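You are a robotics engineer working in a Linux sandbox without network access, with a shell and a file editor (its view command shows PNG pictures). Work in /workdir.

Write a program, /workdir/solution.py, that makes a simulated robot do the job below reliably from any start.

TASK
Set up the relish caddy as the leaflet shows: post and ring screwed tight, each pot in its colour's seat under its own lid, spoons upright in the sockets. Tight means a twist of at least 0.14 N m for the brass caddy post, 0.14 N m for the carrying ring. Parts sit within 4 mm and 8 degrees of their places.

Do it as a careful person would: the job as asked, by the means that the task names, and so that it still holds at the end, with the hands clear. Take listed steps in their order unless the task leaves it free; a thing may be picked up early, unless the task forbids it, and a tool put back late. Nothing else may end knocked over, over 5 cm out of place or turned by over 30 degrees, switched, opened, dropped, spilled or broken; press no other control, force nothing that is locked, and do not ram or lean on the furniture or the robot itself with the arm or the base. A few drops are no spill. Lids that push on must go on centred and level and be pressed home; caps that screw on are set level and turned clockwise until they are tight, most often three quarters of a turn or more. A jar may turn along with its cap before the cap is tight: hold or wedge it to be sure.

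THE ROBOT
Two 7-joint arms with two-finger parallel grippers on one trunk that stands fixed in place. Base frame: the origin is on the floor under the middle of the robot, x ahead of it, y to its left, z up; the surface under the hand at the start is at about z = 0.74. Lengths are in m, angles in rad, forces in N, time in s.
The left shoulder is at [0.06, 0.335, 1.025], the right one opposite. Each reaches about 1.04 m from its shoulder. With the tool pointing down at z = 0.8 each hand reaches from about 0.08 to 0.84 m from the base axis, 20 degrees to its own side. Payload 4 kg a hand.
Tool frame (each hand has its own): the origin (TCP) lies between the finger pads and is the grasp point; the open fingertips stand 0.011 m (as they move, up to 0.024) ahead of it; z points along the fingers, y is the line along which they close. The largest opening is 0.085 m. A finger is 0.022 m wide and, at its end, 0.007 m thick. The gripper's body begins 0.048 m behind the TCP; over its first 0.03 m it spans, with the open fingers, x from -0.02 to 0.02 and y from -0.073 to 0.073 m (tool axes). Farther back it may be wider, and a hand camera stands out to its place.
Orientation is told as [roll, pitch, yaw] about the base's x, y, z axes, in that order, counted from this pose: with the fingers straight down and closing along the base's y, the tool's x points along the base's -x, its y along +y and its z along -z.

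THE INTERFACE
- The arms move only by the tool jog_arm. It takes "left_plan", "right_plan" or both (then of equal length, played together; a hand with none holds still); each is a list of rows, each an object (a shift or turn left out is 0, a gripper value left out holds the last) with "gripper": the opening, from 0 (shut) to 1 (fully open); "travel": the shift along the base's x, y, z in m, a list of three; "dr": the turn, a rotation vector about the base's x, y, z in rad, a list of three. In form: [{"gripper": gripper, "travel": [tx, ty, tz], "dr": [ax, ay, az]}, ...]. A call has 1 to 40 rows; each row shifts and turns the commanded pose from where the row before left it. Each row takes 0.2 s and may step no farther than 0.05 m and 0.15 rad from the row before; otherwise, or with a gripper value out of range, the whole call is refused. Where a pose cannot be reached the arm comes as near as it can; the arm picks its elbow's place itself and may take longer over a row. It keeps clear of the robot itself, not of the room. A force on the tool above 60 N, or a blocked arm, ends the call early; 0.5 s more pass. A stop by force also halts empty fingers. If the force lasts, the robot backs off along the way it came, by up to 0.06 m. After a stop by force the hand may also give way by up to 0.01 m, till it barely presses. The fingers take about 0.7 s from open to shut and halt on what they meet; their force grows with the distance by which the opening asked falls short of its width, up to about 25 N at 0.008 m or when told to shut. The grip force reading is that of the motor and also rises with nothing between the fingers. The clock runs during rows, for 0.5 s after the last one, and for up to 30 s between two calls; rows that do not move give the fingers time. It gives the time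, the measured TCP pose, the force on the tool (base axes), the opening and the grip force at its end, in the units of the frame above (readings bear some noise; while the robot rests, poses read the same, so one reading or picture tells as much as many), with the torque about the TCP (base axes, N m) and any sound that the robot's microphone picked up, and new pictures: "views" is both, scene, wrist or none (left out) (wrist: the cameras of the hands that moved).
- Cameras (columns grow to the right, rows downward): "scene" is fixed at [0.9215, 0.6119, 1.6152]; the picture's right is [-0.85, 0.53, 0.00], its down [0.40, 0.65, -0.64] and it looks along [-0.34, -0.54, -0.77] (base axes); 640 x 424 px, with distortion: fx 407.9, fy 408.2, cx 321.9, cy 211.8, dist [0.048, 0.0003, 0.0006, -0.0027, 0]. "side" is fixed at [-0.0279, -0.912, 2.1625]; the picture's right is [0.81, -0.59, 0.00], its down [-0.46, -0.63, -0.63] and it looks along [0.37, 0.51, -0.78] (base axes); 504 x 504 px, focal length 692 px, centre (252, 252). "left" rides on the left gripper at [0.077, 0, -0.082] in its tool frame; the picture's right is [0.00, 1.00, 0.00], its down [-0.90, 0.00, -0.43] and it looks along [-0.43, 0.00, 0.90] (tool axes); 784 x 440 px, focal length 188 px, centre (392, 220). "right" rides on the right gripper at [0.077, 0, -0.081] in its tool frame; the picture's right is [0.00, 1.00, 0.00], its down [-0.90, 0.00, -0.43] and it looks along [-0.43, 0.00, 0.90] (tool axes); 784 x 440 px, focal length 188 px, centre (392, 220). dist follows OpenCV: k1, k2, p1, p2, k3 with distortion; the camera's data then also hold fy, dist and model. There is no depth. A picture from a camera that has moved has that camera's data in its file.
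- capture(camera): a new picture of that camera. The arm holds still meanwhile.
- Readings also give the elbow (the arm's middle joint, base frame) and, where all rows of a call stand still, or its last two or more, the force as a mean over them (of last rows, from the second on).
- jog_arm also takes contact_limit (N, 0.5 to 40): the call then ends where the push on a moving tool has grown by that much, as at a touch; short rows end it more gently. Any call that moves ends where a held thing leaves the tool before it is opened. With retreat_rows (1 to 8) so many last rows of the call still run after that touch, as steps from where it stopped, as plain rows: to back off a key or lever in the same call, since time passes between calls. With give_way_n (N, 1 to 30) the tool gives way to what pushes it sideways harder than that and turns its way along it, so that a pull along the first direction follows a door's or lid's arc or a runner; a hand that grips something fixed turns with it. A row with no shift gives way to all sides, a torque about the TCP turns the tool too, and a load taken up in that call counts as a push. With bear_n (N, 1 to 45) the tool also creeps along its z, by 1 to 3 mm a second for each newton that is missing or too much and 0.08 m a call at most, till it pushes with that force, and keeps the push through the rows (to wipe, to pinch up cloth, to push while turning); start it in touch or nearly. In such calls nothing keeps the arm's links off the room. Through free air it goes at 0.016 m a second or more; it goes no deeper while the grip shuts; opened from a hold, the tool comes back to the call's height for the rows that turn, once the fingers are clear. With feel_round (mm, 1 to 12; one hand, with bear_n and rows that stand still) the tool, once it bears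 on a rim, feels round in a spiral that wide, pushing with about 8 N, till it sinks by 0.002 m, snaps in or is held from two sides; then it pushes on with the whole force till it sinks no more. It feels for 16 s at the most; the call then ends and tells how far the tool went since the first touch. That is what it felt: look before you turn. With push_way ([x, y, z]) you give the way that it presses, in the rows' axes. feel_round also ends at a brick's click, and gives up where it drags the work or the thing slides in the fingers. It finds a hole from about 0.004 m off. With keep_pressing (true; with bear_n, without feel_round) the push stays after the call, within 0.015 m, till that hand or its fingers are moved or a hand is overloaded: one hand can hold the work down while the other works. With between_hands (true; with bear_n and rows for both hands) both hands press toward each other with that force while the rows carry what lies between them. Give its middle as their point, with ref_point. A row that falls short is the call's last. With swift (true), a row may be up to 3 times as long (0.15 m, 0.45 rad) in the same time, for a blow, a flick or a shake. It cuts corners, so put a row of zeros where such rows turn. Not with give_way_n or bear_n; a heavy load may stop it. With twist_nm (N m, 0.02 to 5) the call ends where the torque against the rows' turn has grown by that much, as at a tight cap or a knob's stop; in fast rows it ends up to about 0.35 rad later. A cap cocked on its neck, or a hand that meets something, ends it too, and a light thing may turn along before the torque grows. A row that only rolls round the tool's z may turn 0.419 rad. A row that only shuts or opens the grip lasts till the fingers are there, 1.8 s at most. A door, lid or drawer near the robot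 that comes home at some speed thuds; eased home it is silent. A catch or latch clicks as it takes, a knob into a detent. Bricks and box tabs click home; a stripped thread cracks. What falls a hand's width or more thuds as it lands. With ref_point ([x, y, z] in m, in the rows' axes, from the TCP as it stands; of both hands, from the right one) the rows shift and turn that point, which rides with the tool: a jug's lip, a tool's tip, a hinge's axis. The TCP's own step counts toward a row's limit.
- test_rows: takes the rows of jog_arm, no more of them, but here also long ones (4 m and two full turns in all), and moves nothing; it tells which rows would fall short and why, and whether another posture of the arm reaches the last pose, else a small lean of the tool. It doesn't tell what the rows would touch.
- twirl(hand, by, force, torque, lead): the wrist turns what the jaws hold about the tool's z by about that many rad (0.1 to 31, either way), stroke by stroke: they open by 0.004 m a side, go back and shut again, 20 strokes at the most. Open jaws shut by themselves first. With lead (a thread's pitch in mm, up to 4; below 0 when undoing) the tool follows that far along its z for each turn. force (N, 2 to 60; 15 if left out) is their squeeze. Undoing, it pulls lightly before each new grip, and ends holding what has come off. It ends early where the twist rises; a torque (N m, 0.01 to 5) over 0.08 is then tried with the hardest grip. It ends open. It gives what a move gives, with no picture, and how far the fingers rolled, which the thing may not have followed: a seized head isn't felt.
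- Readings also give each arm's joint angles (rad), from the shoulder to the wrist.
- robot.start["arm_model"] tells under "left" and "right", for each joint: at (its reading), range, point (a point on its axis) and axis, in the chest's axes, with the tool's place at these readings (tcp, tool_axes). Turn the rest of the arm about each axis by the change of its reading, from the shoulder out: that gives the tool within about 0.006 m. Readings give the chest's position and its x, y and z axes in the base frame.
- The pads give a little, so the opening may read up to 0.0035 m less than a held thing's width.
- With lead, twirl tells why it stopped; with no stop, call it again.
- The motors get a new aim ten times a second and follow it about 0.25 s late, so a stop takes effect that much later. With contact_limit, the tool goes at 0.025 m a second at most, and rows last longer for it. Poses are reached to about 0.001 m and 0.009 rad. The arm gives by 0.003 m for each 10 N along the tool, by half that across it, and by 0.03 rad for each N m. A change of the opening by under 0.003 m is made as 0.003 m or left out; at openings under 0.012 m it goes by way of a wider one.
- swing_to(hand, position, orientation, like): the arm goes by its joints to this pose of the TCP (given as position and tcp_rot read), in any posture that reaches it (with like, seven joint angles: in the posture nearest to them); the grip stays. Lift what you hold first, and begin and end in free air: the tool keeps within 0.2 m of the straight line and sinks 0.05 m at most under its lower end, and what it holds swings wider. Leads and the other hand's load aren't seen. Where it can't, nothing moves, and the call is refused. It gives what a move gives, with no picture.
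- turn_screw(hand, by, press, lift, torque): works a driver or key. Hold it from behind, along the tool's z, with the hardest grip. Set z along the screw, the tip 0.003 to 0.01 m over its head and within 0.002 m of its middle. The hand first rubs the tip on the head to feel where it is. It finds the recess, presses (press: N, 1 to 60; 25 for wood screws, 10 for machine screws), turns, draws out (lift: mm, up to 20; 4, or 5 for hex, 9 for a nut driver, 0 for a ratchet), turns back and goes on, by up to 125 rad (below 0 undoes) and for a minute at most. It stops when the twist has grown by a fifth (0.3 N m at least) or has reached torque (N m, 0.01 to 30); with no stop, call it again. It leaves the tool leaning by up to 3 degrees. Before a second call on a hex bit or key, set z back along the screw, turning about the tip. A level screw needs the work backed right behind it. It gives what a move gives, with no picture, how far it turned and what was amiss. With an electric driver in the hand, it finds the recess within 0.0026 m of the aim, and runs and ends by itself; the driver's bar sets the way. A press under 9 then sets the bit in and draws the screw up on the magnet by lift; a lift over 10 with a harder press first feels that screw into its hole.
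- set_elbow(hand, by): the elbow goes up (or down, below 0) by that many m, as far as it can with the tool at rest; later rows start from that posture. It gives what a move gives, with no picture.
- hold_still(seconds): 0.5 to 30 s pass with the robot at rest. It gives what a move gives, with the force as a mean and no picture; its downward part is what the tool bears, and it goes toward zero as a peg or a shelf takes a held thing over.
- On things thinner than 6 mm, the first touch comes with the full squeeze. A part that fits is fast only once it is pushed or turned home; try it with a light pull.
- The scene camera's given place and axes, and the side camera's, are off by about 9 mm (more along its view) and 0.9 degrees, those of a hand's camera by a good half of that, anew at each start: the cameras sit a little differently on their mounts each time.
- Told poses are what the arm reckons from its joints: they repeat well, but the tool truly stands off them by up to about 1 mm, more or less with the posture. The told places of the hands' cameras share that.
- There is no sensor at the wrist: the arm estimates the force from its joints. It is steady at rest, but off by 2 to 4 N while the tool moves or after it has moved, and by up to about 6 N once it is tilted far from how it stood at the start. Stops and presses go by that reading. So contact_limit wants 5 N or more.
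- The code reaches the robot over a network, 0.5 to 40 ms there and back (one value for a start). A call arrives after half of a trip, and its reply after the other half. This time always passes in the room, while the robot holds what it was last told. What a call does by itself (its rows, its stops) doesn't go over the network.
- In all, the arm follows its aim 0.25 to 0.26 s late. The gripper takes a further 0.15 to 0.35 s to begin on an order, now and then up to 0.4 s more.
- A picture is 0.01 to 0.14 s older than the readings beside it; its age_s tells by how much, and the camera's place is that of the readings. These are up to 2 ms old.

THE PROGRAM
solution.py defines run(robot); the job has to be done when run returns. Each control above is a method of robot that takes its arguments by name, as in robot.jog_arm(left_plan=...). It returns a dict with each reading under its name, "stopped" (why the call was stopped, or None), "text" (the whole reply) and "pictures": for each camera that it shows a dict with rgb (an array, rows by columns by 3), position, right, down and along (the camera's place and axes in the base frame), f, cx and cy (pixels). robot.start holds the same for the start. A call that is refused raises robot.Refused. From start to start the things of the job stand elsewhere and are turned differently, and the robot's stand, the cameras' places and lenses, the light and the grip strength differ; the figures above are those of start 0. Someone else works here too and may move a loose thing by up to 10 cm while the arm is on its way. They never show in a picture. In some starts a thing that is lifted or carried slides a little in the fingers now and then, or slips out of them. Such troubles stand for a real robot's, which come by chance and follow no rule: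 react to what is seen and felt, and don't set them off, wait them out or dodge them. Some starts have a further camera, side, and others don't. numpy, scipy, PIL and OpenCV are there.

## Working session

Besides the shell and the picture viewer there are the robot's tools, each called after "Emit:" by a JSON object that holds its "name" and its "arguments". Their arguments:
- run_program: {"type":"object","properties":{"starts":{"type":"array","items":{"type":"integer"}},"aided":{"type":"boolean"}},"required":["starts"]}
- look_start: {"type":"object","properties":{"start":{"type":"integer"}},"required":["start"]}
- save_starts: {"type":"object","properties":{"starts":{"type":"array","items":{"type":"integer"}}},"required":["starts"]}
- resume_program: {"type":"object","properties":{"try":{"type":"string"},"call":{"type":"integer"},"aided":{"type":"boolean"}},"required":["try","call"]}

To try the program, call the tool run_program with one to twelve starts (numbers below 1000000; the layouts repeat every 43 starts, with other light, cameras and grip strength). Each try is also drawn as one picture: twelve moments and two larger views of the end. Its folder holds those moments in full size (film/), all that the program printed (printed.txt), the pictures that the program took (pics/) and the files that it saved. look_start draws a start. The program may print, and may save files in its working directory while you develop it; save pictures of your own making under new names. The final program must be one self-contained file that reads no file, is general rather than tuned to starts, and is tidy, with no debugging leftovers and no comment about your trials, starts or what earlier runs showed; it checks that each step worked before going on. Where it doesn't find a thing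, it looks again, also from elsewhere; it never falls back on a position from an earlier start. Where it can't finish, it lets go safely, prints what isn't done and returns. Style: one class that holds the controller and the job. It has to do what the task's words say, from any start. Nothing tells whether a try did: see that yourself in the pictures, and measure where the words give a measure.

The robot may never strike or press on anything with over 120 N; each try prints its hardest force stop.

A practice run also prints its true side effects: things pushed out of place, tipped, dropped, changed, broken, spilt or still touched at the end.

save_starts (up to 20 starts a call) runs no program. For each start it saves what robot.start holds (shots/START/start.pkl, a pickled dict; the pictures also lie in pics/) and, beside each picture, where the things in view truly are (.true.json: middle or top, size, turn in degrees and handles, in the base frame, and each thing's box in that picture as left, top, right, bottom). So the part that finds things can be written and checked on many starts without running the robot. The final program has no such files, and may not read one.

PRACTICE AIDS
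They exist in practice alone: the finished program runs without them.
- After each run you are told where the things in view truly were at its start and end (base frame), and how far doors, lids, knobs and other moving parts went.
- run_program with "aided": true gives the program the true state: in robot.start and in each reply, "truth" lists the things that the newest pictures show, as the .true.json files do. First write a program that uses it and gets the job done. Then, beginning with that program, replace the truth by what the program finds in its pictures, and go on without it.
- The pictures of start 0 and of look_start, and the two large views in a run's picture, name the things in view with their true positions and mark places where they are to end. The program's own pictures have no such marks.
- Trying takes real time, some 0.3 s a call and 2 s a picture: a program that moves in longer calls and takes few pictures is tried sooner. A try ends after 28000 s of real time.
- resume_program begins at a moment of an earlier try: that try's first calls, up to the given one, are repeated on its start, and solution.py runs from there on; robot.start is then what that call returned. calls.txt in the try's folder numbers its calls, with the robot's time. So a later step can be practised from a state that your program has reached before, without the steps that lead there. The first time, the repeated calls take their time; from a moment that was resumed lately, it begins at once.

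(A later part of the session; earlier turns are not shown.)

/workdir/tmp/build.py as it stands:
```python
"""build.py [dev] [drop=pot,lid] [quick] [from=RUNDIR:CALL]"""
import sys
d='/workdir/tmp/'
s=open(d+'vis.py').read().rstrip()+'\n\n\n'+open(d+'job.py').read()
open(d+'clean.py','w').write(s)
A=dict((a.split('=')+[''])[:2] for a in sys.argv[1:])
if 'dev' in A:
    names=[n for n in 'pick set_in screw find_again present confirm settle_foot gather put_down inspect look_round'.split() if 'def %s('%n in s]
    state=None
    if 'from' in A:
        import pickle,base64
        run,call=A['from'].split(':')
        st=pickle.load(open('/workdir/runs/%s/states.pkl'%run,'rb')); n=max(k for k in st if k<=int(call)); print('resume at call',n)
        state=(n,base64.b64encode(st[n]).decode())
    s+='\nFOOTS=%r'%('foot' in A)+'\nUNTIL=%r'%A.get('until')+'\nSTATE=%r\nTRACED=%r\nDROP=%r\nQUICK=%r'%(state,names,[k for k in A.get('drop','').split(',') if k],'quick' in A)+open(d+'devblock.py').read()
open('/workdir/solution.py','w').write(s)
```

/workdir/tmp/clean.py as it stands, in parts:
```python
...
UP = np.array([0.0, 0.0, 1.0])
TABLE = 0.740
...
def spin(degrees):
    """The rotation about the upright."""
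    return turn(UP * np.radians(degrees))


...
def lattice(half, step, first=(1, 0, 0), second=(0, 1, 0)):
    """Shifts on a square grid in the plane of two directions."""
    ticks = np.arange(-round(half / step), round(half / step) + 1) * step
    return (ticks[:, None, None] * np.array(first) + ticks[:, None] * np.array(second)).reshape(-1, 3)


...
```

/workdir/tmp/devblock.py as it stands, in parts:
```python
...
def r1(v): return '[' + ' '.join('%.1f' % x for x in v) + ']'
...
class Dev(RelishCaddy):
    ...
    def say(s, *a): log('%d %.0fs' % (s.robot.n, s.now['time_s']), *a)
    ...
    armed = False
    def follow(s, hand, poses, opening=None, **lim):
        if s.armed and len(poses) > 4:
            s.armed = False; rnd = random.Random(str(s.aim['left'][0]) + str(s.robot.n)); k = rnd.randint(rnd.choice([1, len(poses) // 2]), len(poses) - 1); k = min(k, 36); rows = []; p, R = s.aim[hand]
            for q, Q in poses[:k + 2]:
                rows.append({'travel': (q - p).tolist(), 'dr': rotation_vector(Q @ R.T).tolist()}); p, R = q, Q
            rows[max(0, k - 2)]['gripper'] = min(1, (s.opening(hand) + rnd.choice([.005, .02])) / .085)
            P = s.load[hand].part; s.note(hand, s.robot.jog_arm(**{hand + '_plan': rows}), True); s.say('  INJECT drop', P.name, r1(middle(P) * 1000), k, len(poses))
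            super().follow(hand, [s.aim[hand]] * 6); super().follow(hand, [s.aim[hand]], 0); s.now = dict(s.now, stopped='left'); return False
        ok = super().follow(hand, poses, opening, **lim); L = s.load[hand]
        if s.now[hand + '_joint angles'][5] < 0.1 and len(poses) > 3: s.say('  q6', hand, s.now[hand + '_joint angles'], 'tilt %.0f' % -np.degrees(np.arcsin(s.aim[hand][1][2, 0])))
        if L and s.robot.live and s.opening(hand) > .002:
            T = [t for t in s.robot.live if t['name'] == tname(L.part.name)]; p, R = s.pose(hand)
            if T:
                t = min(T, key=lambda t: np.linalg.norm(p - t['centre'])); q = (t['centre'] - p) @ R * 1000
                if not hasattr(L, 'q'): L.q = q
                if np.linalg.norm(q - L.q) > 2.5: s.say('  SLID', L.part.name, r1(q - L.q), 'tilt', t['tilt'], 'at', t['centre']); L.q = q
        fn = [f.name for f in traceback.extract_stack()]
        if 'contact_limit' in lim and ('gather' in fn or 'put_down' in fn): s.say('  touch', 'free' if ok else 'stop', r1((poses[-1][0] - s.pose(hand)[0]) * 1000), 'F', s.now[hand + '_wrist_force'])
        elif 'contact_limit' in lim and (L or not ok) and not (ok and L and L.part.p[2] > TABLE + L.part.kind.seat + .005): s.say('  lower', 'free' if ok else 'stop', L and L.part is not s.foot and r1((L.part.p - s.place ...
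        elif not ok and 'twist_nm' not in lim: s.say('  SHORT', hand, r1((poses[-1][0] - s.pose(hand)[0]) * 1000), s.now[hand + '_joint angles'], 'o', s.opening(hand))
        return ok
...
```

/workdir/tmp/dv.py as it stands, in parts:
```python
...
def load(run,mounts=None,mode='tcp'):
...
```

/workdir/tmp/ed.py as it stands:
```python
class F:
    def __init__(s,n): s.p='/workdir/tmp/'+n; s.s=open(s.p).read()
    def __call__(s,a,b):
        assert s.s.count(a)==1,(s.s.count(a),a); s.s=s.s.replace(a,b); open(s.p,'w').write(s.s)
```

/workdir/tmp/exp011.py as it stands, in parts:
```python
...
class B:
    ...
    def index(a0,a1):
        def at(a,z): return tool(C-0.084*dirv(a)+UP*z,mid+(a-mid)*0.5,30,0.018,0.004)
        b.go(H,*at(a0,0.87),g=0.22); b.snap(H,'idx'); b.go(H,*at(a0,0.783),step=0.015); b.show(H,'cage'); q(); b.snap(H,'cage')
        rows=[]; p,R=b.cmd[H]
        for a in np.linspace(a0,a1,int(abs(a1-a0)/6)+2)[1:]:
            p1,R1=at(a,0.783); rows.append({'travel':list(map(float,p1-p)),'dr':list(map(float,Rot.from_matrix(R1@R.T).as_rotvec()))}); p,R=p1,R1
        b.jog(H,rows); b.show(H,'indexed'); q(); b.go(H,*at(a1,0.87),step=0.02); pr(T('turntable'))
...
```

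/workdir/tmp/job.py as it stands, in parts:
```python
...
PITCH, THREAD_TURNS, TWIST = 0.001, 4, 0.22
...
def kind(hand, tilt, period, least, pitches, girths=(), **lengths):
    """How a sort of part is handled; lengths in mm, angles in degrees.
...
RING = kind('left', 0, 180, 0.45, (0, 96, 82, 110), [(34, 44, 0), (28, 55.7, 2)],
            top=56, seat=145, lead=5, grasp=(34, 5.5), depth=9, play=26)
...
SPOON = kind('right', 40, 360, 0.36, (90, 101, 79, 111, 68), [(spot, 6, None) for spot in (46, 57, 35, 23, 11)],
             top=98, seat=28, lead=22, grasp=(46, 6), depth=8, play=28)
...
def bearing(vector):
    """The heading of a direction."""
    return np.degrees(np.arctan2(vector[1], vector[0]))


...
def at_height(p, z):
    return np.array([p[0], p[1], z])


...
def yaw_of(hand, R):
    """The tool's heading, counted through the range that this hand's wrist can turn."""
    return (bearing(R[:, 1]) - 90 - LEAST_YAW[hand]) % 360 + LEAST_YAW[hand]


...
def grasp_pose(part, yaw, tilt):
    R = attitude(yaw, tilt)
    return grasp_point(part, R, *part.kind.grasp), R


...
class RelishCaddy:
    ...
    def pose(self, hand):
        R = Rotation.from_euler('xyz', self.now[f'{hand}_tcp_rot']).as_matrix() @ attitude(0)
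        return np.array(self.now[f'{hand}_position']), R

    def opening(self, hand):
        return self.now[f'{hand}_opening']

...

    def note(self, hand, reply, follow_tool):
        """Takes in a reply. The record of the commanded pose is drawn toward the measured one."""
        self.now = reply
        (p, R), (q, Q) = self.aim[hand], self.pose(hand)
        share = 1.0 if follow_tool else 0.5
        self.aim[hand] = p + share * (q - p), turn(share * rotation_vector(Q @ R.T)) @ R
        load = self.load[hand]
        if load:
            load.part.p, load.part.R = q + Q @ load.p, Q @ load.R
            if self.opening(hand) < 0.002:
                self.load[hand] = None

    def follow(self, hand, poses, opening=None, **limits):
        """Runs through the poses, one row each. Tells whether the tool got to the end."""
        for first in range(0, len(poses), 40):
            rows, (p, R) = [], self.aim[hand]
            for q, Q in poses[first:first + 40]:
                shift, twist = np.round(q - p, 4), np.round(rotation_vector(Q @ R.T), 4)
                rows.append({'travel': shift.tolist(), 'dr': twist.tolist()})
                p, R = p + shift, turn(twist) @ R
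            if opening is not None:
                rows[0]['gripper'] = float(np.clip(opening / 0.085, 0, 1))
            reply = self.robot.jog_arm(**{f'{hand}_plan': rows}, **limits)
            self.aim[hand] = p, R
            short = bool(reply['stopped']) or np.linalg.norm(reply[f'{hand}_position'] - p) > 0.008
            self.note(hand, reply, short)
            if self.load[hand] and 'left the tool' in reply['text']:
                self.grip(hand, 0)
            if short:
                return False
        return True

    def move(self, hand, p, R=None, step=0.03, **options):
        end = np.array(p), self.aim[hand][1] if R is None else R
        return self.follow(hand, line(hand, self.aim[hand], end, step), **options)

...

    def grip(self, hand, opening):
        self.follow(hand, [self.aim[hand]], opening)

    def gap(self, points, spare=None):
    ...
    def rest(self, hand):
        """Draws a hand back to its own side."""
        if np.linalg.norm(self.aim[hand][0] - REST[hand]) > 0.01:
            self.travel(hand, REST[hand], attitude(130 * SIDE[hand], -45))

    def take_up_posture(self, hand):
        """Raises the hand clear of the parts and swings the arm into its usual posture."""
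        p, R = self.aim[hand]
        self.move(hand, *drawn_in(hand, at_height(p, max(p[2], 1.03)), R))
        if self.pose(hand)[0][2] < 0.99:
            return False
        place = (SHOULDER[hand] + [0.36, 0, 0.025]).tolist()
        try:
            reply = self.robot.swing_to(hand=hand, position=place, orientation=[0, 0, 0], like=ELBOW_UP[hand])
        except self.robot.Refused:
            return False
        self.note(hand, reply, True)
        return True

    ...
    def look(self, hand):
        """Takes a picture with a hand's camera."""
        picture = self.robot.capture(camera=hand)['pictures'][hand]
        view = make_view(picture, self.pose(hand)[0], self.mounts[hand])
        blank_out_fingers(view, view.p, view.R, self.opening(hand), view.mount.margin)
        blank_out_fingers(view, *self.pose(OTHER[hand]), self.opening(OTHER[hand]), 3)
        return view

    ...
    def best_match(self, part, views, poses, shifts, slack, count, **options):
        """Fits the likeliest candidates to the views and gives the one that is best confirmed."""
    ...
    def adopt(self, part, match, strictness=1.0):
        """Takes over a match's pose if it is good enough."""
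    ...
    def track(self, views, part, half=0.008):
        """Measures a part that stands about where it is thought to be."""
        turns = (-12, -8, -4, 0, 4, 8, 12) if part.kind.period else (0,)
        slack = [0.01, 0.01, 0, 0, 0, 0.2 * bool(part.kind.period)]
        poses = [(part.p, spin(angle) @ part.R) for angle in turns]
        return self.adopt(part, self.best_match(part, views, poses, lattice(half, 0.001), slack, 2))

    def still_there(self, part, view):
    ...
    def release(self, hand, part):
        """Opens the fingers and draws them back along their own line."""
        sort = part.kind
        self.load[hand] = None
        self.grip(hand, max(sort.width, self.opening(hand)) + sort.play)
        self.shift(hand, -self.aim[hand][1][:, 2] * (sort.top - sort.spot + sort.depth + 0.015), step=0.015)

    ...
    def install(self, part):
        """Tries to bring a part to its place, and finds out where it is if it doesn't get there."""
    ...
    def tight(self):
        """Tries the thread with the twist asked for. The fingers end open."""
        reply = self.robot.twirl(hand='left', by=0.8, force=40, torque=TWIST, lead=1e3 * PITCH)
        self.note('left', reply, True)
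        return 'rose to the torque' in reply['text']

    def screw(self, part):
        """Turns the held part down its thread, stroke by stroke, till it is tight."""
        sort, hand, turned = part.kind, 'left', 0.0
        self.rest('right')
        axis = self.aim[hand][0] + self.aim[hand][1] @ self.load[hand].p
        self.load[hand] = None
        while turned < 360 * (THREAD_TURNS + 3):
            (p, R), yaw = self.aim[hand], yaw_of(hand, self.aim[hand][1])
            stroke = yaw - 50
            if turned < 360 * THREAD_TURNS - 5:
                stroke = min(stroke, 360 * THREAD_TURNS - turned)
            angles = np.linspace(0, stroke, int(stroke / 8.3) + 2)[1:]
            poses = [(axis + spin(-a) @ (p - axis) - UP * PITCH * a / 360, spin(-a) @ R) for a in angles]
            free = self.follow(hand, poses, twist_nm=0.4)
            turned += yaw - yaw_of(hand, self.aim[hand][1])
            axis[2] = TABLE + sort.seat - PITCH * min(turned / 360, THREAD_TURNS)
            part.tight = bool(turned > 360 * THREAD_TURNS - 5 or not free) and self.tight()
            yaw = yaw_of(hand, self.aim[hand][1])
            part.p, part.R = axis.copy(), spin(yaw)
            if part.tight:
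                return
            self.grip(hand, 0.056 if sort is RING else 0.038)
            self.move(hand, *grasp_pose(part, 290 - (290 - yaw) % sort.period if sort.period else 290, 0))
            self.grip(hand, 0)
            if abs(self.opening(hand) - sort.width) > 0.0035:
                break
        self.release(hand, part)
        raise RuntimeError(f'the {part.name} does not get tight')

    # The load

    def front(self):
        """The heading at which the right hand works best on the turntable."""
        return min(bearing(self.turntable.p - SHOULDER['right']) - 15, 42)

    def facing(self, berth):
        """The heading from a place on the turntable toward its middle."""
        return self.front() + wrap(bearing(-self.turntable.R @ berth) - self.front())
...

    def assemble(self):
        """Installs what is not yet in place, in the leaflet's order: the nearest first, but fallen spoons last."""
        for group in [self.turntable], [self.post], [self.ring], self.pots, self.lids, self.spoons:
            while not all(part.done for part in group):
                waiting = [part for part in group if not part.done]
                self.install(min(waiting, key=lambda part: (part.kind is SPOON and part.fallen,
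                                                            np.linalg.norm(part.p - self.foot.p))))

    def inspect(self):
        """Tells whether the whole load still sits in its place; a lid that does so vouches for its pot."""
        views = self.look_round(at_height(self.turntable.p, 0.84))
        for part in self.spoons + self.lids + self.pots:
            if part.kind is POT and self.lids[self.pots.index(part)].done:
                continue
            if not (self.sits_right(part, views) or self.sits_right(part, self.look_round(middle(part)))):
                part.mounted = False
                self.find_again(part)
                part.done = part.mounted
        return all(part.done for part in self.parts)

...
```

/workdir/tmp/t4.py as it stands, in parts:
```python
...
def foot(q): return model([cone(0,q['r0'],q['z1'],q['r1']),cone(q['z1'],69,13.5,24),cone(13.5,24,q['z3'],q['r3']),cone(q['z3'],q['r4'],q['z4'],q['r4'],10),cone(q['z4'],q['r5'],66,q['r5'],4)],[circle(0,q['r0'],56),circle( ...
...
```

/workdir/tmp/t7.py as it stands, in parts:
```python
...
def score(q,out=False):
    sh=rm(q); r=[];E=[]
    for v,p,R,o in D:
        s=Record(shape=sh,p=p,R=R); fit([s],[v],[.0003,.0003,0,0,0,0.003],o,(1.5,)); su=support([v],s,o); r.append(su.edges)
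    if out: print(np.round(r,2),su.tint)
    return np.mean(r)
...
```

```bash
cd /workdir/tmp && cat > e55.py <<'EOF'
from ed import F
f=F('job.py')
f('''    def note(self, hand, reply, follow_tool):
        """Takes in a reply. The record of the commanded pose is drawn toward the measured one."""
        self.now = reply
        (p, R), (q, Q) = self.aim[hand], self.pose(hand)
        share = 1.0 if follow_tool else 0.5
''','''    def note(self, hand, reply, share=1.0):
        """Takes in a reply. The record of the commanded pose is drawn toward the measured one by a share."""
        self.now = reply
        (p, R), (q, Q) = self.aim[hand], self.pose(hand)
''')
f('''    def follow(self, hand, poses, opening=None, **limits):
        """Runs through the poses, one row each. Tells whether the tool got to the end."""
''','''    def follow(self, hand, poses, opening=None, bound=False, **limits):
        """Runs through the poses, one row each. Tells whether the tool got to the end.

        A tool that is bound to something fixed is pulled off its commanded pose, which its readings then don't tell.
        """
''')
f("self.note(hand, reply, short)","self.note(hand, reply, 1.0 if short else 0.0 if bound else 0.5)")
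f('''    def grip(self, hand, opening):
        self.follow(hand, [self.aim[hand]], opening)
''','''    def grip(self, hand, opening, bound=False):
        self.follow(hand, [self.aim[hand]], opening, bound)
''')
f("self.note(hand, reply, True)","self.note(hand, reply)")
f("self.note('left', reply, True)","self.note('left', reply)")
s=f.s
a=s.index('    def screw(self, part):'); b=s.index('    # The load')
f(s[a:b],'''    def grip_anew(self, part):
        """Lets go of a threaded part, winds the wrist back, looks whether the caddy has shifted, and grips again."""
        sort, hand, axis = part.kind, 'left', part.p
        yaw = 290 - (290 - bearing(part.R[:, 0])) % sort.period if sort.period else 290
        self.grip(hand, 0.056 if sort is RING else 0.038, bound=True)
        self.move(hand, *grasp_pose(part, yaw, 0))
        shifted = self.track([self.look(hand)], self.turntable) and math.dist(self.turntable.p[:2], axis[:2]) > 0.0025
        part.p = at_height(self.turntable.p, axis[2]) if shifted else axis
        if shifted:
            self.move(hand, *grasp_pose(part, yaw, 0))
        self.grip(hand, 0, bound=True)
        return abs(self.opening(hand) - sort.width) < 0.0035

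    def screw(self, part):
        """Turns the held part down its thread, stroke by stroke, till it is tight."""
        hand, turned, full = 'left', 0.0, 360 * THREAD_TURNS
        self.rest('right')
        part.p = self.aim[hand][0] + self.aim[hand][1] @ self.load[hand].p
        self.load[hand] = None
        while turned < full + 1080:
            (p, R), yaw = self.aim[hand], yaw_of(hand, self.aim[hand][1])
            stroke = min(yaw - 50, full - turned if turned < full - 5 else np.inf)
            angles = np.linspace(0, stroke, int(stroke / 8.3) + 2)[1:]
            poses = [(part.p + spin(-a) @ (p - part.p) - UP * PITCH * a / 360, spin(-a) @ R) for a in angles]
            free = self.follow(hand, poses, bound=True, twist_nm=0.4)
            turned += yaw - yaw_of(hand, self.aim[hand][1])
            part.tight = bool(turned > full - 5 or not free) and self.tight()
            part.p = at_height(part.p, TABLE + part.kind.seat - PITCH * min(turned / 360, THREAD_TURNS))
            part.R = spin(yaw_of(hand, self.aim[hand][1]))
            if part.tight:
                return
            if not self.grip_anew(part):
                break
        self.release(hand, part)
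        raise RuntimeError(f'the {part.name} does not get tight')

''')
f("math.dist(self.turntable.p[:2], axis[:2]) > 0.0025","np.hypot(*(self.turntable.p - axis)[:2]) > 0.0025")
f('''        shifted = self.track([self.look(hand)], self.turntable) and np.hypot(*(self.turntable.p - axis)[:2]) > 0.0025
''','''        seen = self.track([self.look(hand)], self.turntable)
        shifted = seen and np.linalg.norm((self.turntable.p - axis)[:2]) > 0.0025
''')
f('''        return self.adopt(part, self.best_match(part, views, poses, lattice(half, 0.001), slack, 2))
''','''        kept = self.best_match(part, views, [(part.p, part.R)], np.zeros((1, 3)), slack, 1)
        moved = self.best_match(part, views, poses, lattice(half, 0.001), slack, 2)
        return self.adopt(part, max(moved, kept, key=lambda match: match.score.merit))
''')
s=f.s
a=s.index('    def assemble(self):'); b=s.index('    def inspect(self):')
f(s[a:b],'''    def urgency(self, part):
        """Orders the parts of a step: one that is begun, then the nearest; stubborn ones and fallen spoons last."""
        return (part.kind is SPOON and part.fallen, part.attempts if part.attempts > 3 else -min(part.attempts, 1),
                np.linalg.norm(part.p - self.foot.p))

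    def assemble(self):
        """Installs what is not yet in place, in the leaflet's order."""
        for group in [self.turntable], [self.post], [self.ring], self.pots, self.lids, self.spoons:
            while not all(part.done for part in group):
                self.install(min((part for part in group if not part.done), key=self.urgency))

''')
d=F('devblock.py')
d("    def follow(s, hand, poses, opening=None, **lim):\n","    def follow(s, hand, poses, opening=None, bound=False, **lim):\n")
d("ok = super().follow(hand, poses, opening, **lim); L = s.load[hand]\n","""ok = super().follow(hand, poses, opening, bound, **lim); L = s.load[hand]
        if 'twist_nm' in lim:
            f = [t for t in s.robot.live or [] if t['name'] == 'caddy foot']; s.say('  stroke', r1(1e3 * (s.pose(hand)[0] - poses[-1][0])), s.now['left_wrist_force'], f and (*f[0]['centre'], f[0]['yaw'], f[0]['tilt']))
""")
d("{hand + '_plan': rows}), True)","{hand + '_plan': rows}))")
EOF
python3 e55.py && cd .. && python3 tmp/build.py dev from=032_start81:83 until=pot && awk 'length>120{print FILENAME":"FNR": "$0}' tmp/clean.py
```

```text
resume at call 83
```

Emit:
{"name": "resume_program", "arguments": {"try": "032_start81", "call": 83, "aided": true}}

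```text
start 81: the program ran to its end; ended at 450 s after 109 calls; force stops 0; side effects: none; picture: runs/036_start81/film.png
truly, at the start (base frame, m): caddy foot middle [0.578, 0.073, 0.773], turned -125.0 degrees; caddy turntable middle [0.615, 0.44, 0.761], turned -54.0 degrees; red relish pot middle [0.629, -0.252, 0.771], turned -89.0 degrees; red pot lid middle [0.538, -0.177, 0.759], turned -89.0 degrees; green relish pot middle [0.627, -0.1, 0.771], turned -89.0 degrees; green pot lid middle [0.54, -0.329, 0.759], turned -89.0 degrees; yellow relish pot middle [0.63, -0.328, 0.771], turned -89.0 degrees; yellow pot lid middle [0.537, -0.101, 0.759], turned -89.0 degrees; blue relish pot middle [0.628, -0.176, 0.771], turned -89.0 degrees; blue pot lid middle [0.539, -0.253, 0.759], turned -89.0 degrees; relish spoon middle [0.71, -0.122, 0.793], turned -89.0 degrees; relish spoon middle [0.711, -0.182, 0.793], turned -89.0 degrees; relish spoon middle [0.711, -0.242, 0.793], turned -89.0 degrees; relish spoon middle [0.712, -0.302, 0.793], turned -89.0 degrees; brass caddy post middle [0.692, 0.291, 0.791], turned -89.0 degrees; carrying ring middle [0.542, 0.289, 0.771], turned -89.0 degrees
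truly, at the end (base frame, m): caddy foot middle [0.492, 0.061, 0.773], turned -130.0 degrees; caddy turntable middle [0.492, 0.061, 0.777], turned -53.0 degrees; red relish pot middle [0.629, -0.252, 0.771], turned -89.0 degrees; red pot lid middle [0.538, -0.177, 0.759], turned -89.0 degrees; green relish pot middle [0.627, -0.1, 0.771], turned -89.0 degrees; green pot lid middle [0.54, -0.329, 0.759], turned -89.0 degrees; yellow relish pot middle [0.63, -0.328, 0.771], turned -89.0 degrees; yellow pot lid middle [0.537, -0.101, 0.759], turned -89.0 degrees; blue relish pot middle [0.628, -0.176, 0.771], turned -89.0 degrees; blue pot lid middle [0.539, -0.253, 0.759], turned -89.0 degrees; relish spoon middle [0.71, -0.122, 0.793], turned -89.0 degrees; relish spoon middle [0.711, -0.182, 0.793], turned -89.0 degrees; relish spoon middle [0.711, -0.242, 0.793], turned -89.0 degrees; relish spoon middle [0.712, -0.302, 0.793], turned -89.0 degrees; brass caddy post middle [0.492, 0.061, 0.843], turned 166.0 degrees; carrying ring middle [0.492, 0.061, 0.909], turned 105.0 degrees
Stopped: until
Not done: yellow pot, blue pot, red pot, green pot, yellow lid, blue lid, red lid, green lid, spoon 1, spoon 2, spoon 3, spoon 4
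real 387 cpu 11 MB 145
```

```bash
cd /workdir && cut -c1-130 $(ls -d runs/*_start81 | tail -1)/log.txt | sed 's/  */ /g' | head -70
```

```text
83 157s pick post
85 160s track post ok 0.65/0.99/1.00 d0.2 err[0.8 -0.8 0.0]
88 164s still_there post 0.61/0.99/1.00 d[-0.2 0.3 0.0] err[0.6 -0.5 0.0]
91 167s measure_load post ok 0.61/0.99/0.72 d0.4 err[0.1 0.3 -0.5]
91 167s set_in post
95 179s track turntable ok 0.72/0.78/0.80 d0.5 err[0.7 0.3 0.5] dyaw 0.1
95 179s measure_load post ok 0.58/0.99/0.72 d0.1 err[0.4 -0.5 -0.0] tilt 0.5/true 1
97 183s lower stop [0.0 -0.8 0.2] F [0.9, -1.3, -0.2] o 0.0255
97 183s screw post
99 192s stroke [-0.2 0.6 0.2] [-0.2, -0.4, 0.1] (0.492, 0.06, 0.773, -125.0, 0)
102 200s track turntable ok 0.71/0.79/0.75 d0.4 err[0.7 -0.1 0.5] dyaw 0.1
104 210s stroke [-0.1 0.7 0.0] [2.1, 0.0, -0.3] (0.492, 0.06, 0.773, -125.0, 0)
107 218s track turntable ok 0.71/0.80/0.75 d0.1 err[0.7 -0.1 0.5] dyaw 0.2
109 226s stroke [0.2 0.8 0.3] [-1.9, 0.5, -0.2] (0.492, 0.06, 0.773, -125.0, 0)
112 234s track turntable ok 0.72/0.78/0.75 d0.2 err[0.8 0.0 0.5] dyaw 0.1
114 242s stroke [-0.0 0.8 0.2] [-0.7, 1.3, 0.1] (0.492, 0.06, 0.773, -125.0, 0)
117 250s track turntable ok 0.70/0.80/0.75 d0.3 err[0.8 -0.3 0.5] dyaw 0.1
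119 258s stroke [-0.3 0.4 0.2] [0.9, -2.0, 1.6] (0.492, 0.06, 0.773, -125.0, 0)
122 266s track turntable ok 0.71/0.80/0.75 d0.2 err[0.6 -0.1 0.5] dyaw 0.1
124 274s stroke [-0.3 1.0 0.2] [-2.4, 1.6, 1.7] (0.492, 0.06, 0.773, -125.0, 0)
 | 125 twirl fingers rolled: 0.035 | strokes: 2 | stopped: the twist at the wrist rose to the torque asked for
127 289s confirm post
131 295s track turntable ok 0.65/1.00/0.91 d0.5 err[0.4 0.3 0.5] dyaw 0.0
131 295s sits_right post 0.55/0.99/1.00 d[0.2 0.4 -0.1] err[-0.2 0.4 -0.1]
131 295s pick ring
133 298s track ring ok 0.70/0.93/1.00 d1.0 err[0.7 -0.1 1.0] dyaw 1.6
136 301s still_there ring 0.61/0.99/1.00 d[-0.3 -0.3 0.0] err[0.4 -0.4 1.0] dyaw 1.9
138 304s set_in ring
139 311s SLID ring [-0.1 0.2 4.9] tilt 1 at [0.491, 0.061, 0.937]
140 314s q6 right [-0.665, 0.656, -1.164, 2.33, -0.093, -0.038, 0.993] tilt -45
142 314s track turntable ok 0.67/0.80/0.87 d0.4 err[0.6 -0.0 0.5] dyaw 0.1
142 314s track post ok 0.57/0.99/1.00 d0.5 err[0.4 -0.3 0.0]
142 314s measure_load ring ok 0.66/0.98/0.54 d4.5 err[0.7 -0.5 0.8] tilt 0.3/true 1 dyaw -1.1
147 320s lower stop [-0.0 0.0 0.9] F [1.1, -1.4, 1.7] o 0.0055
147 320s screw ring
149 329s stroke [-0.9 0.9 0.2] [-2.3, -0.2, -1.2] (0.492, 0.06, 0.773, -125.0, 0)
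152 336s track turntable ok 0.67/0.74/0.89 d0.3 err[-0.7 0.0 0.5] dyaw -0.0
154 343s stroke [-1.4 0.2 -0.1] [-5.1, 1.0, 0.6] (0.492, 0.06, 0.773, -125.0, 0)
157 350s track turntable ok 0.68/0.73/0.89 d0.4 err[-0.3 -0.0 0.5] dyaw -0.0
159 357s stroke [-0.9 0.1 0.3] [-1.6, -1.5, 0.8] (0.492, 0.06, 0.773, -125.0, 0)
162 363s track turntable ok 0.67/0.74/0.89 d0.2 err[-0.4 -0.2 0.5] dyaw -0.0
164 370s stroke [-1.2 -0.2 -0.3] [-0.7, -1.5, 0.0] (0.492, 0.06, 0.773, -125.0, 0)
167 376s track turntable ok 0.69/0.74/0.88 d0.2 err[-0.5 -0.1 0.5] dyaw -0.0
169 384s stroke [-0.8 -0.1 -0.2] [-0.8, -1.0, 0.4] (0.492, 0.06, 0.773, -125.0, 0)
172 391s track turntable ok 0.69/0.74/0.88 d0.2 err[-0.7 0.1 0.5] dyaw 0.0
174 399s stroke [-0.9 0.1 0.1] [-1.7, -1.4, 1.7] (0.492, 0.06, 0.773, -125.0, 0)
177 406s track turntable ok 0.68/0.74/0.88 d0.3 err[-0.4 0.0 0.5] dyaw -0.0
179 413s stroke [-0.9 -0.1 -0.4] [-0.6, -0.6, 2.2] (0.492, 0.06, 0.773, -125.0, 0)
182 419s track turntable ok 0.66/0.74/0.88 d0.2 err[-0.6 0.1 0.5] dyaw 0.0
184 426s stroke [-0.2 -0.4 -0.1] [-1.4, -0.5, 0.3] (0.492, 0.06, 0.773, -125.0, 0)
 | 185 twirl fingers rolled: 0.035 | strokes: 2 | stopped: the twist at the wrist rose to the torque asked for
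187 440s confirm ring
189 443s q6 right [-0.651, 0.658, -1.148, 2.339, -0.038, -0.058, 0.941] tilt -45
191 446s track turntable ok 0.68/0.91/0.90 d0.7 err[-0.4 -0.2 0.5] dyaw -0.4
191 446s sits_right ring 0.58/0.97/1.00 d[-0.6 -0.2 1.1] err[-0.1 -0.9 1.1] tilt 0.6/true 0 dyaw -1.7
```

```bash
cd /workdir; ls; ls tmp; wc -l tmp/job.py tmp/vis.py; cat tmp/build.py
```

```text
pics
runs
shots
solution.py
start0
tmp
a.png
b.png
base.py
build.py
c.png
cand0.pkl
cand12.pkl
clean.py
col.py
collect.py
d.png
devblock.py
devblock_v28.py
dg2.py
dig.py
dv.py
dw.py
e1.py
e2.py
e3.py
e4.py
e5.py
e50.py
e51.py
e52.py
e53.py
e54.py
e55.py
e6.py
ed.py
exp011.py
f1.py
f2.py
f3.py
fitted.pkl
geo.py
job.py
job_v16.py
job_v17.py
job_v18.py
job_v20.py
job_v24.py
job_v26.py
job_v28.py
models.py
o1.txt
o2.txt
p.pkl
samp.py
sheet.py
t1.py
t10.py
t11.py
t12.py
t13.py
t14.py
t15.py
t16.py
t17.py
t18.py
t19.py
t2.py
t20.py
t21.py
t22.py
t23.py
t24.py
t25.py
t26.py
t27.py
t28.py
t29.py
t3.py
t30.py
t31.py
t32.py
t33.py
t34.py
t35.py
t36.py
t37.py
t38.py
t39.py
t4.py
t40.py
t41.py
t42.py
t43.py
t44.py
t45.py
t5.py
t6.py
t7.py
t8.py
t9.py
truth.py
vis.py
vis_v16.py
vis_v17.py
vis_v18.py
vis_v20.py
vis_v24.py
vis_v26.py
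vis_v28.py
 1172 tmp/job.py
  518 tmp/vis.py
 1690 total
"""build.py [dev] [drop=pot,lid] [quick] [from=RUNDIR:CALL]"""
import sys
d='/workdir/tmp/'
s=open(d+'vis.py').read().rstrip()+'\n\n\n'+open(d+'job.py').read()
open(d+'clean.py','w').write(s)
A=dict((a.split('=')+[''])[:2] for a in sys.argv[1:])
if 'dev' in A:
    names=[n for n in 'pick set_in screw find_again present confirm settle_foot gather put_down inspect look_round'.split() if 'def %s('%n in s]
    state=None
    if 'from' in A:
        import pickle,base64
        run,call=A['from'].split(':')
        st=pickle.load(open('/workdir/runs/%s/states.pkl'%run,'rb')); n=max(k for k in st if k<=int(call)); print('resume at call',n)
        state=(n,base64.b64encode(st[n]).decode())
    s+='\nFOOTS=%r'%('foot' in A)+'\nUNTIL=%r'%A.get('until')+'\nSTATE=%r\nTRACED=%r\nDROP=%r\nQUICK=%r'%(state,names,[k for k in A.get('drop','').split(',') if k],'quick' in A)+open(d+'devblock.py').read()
open('/workdir/solution.py','w').write(s)
```

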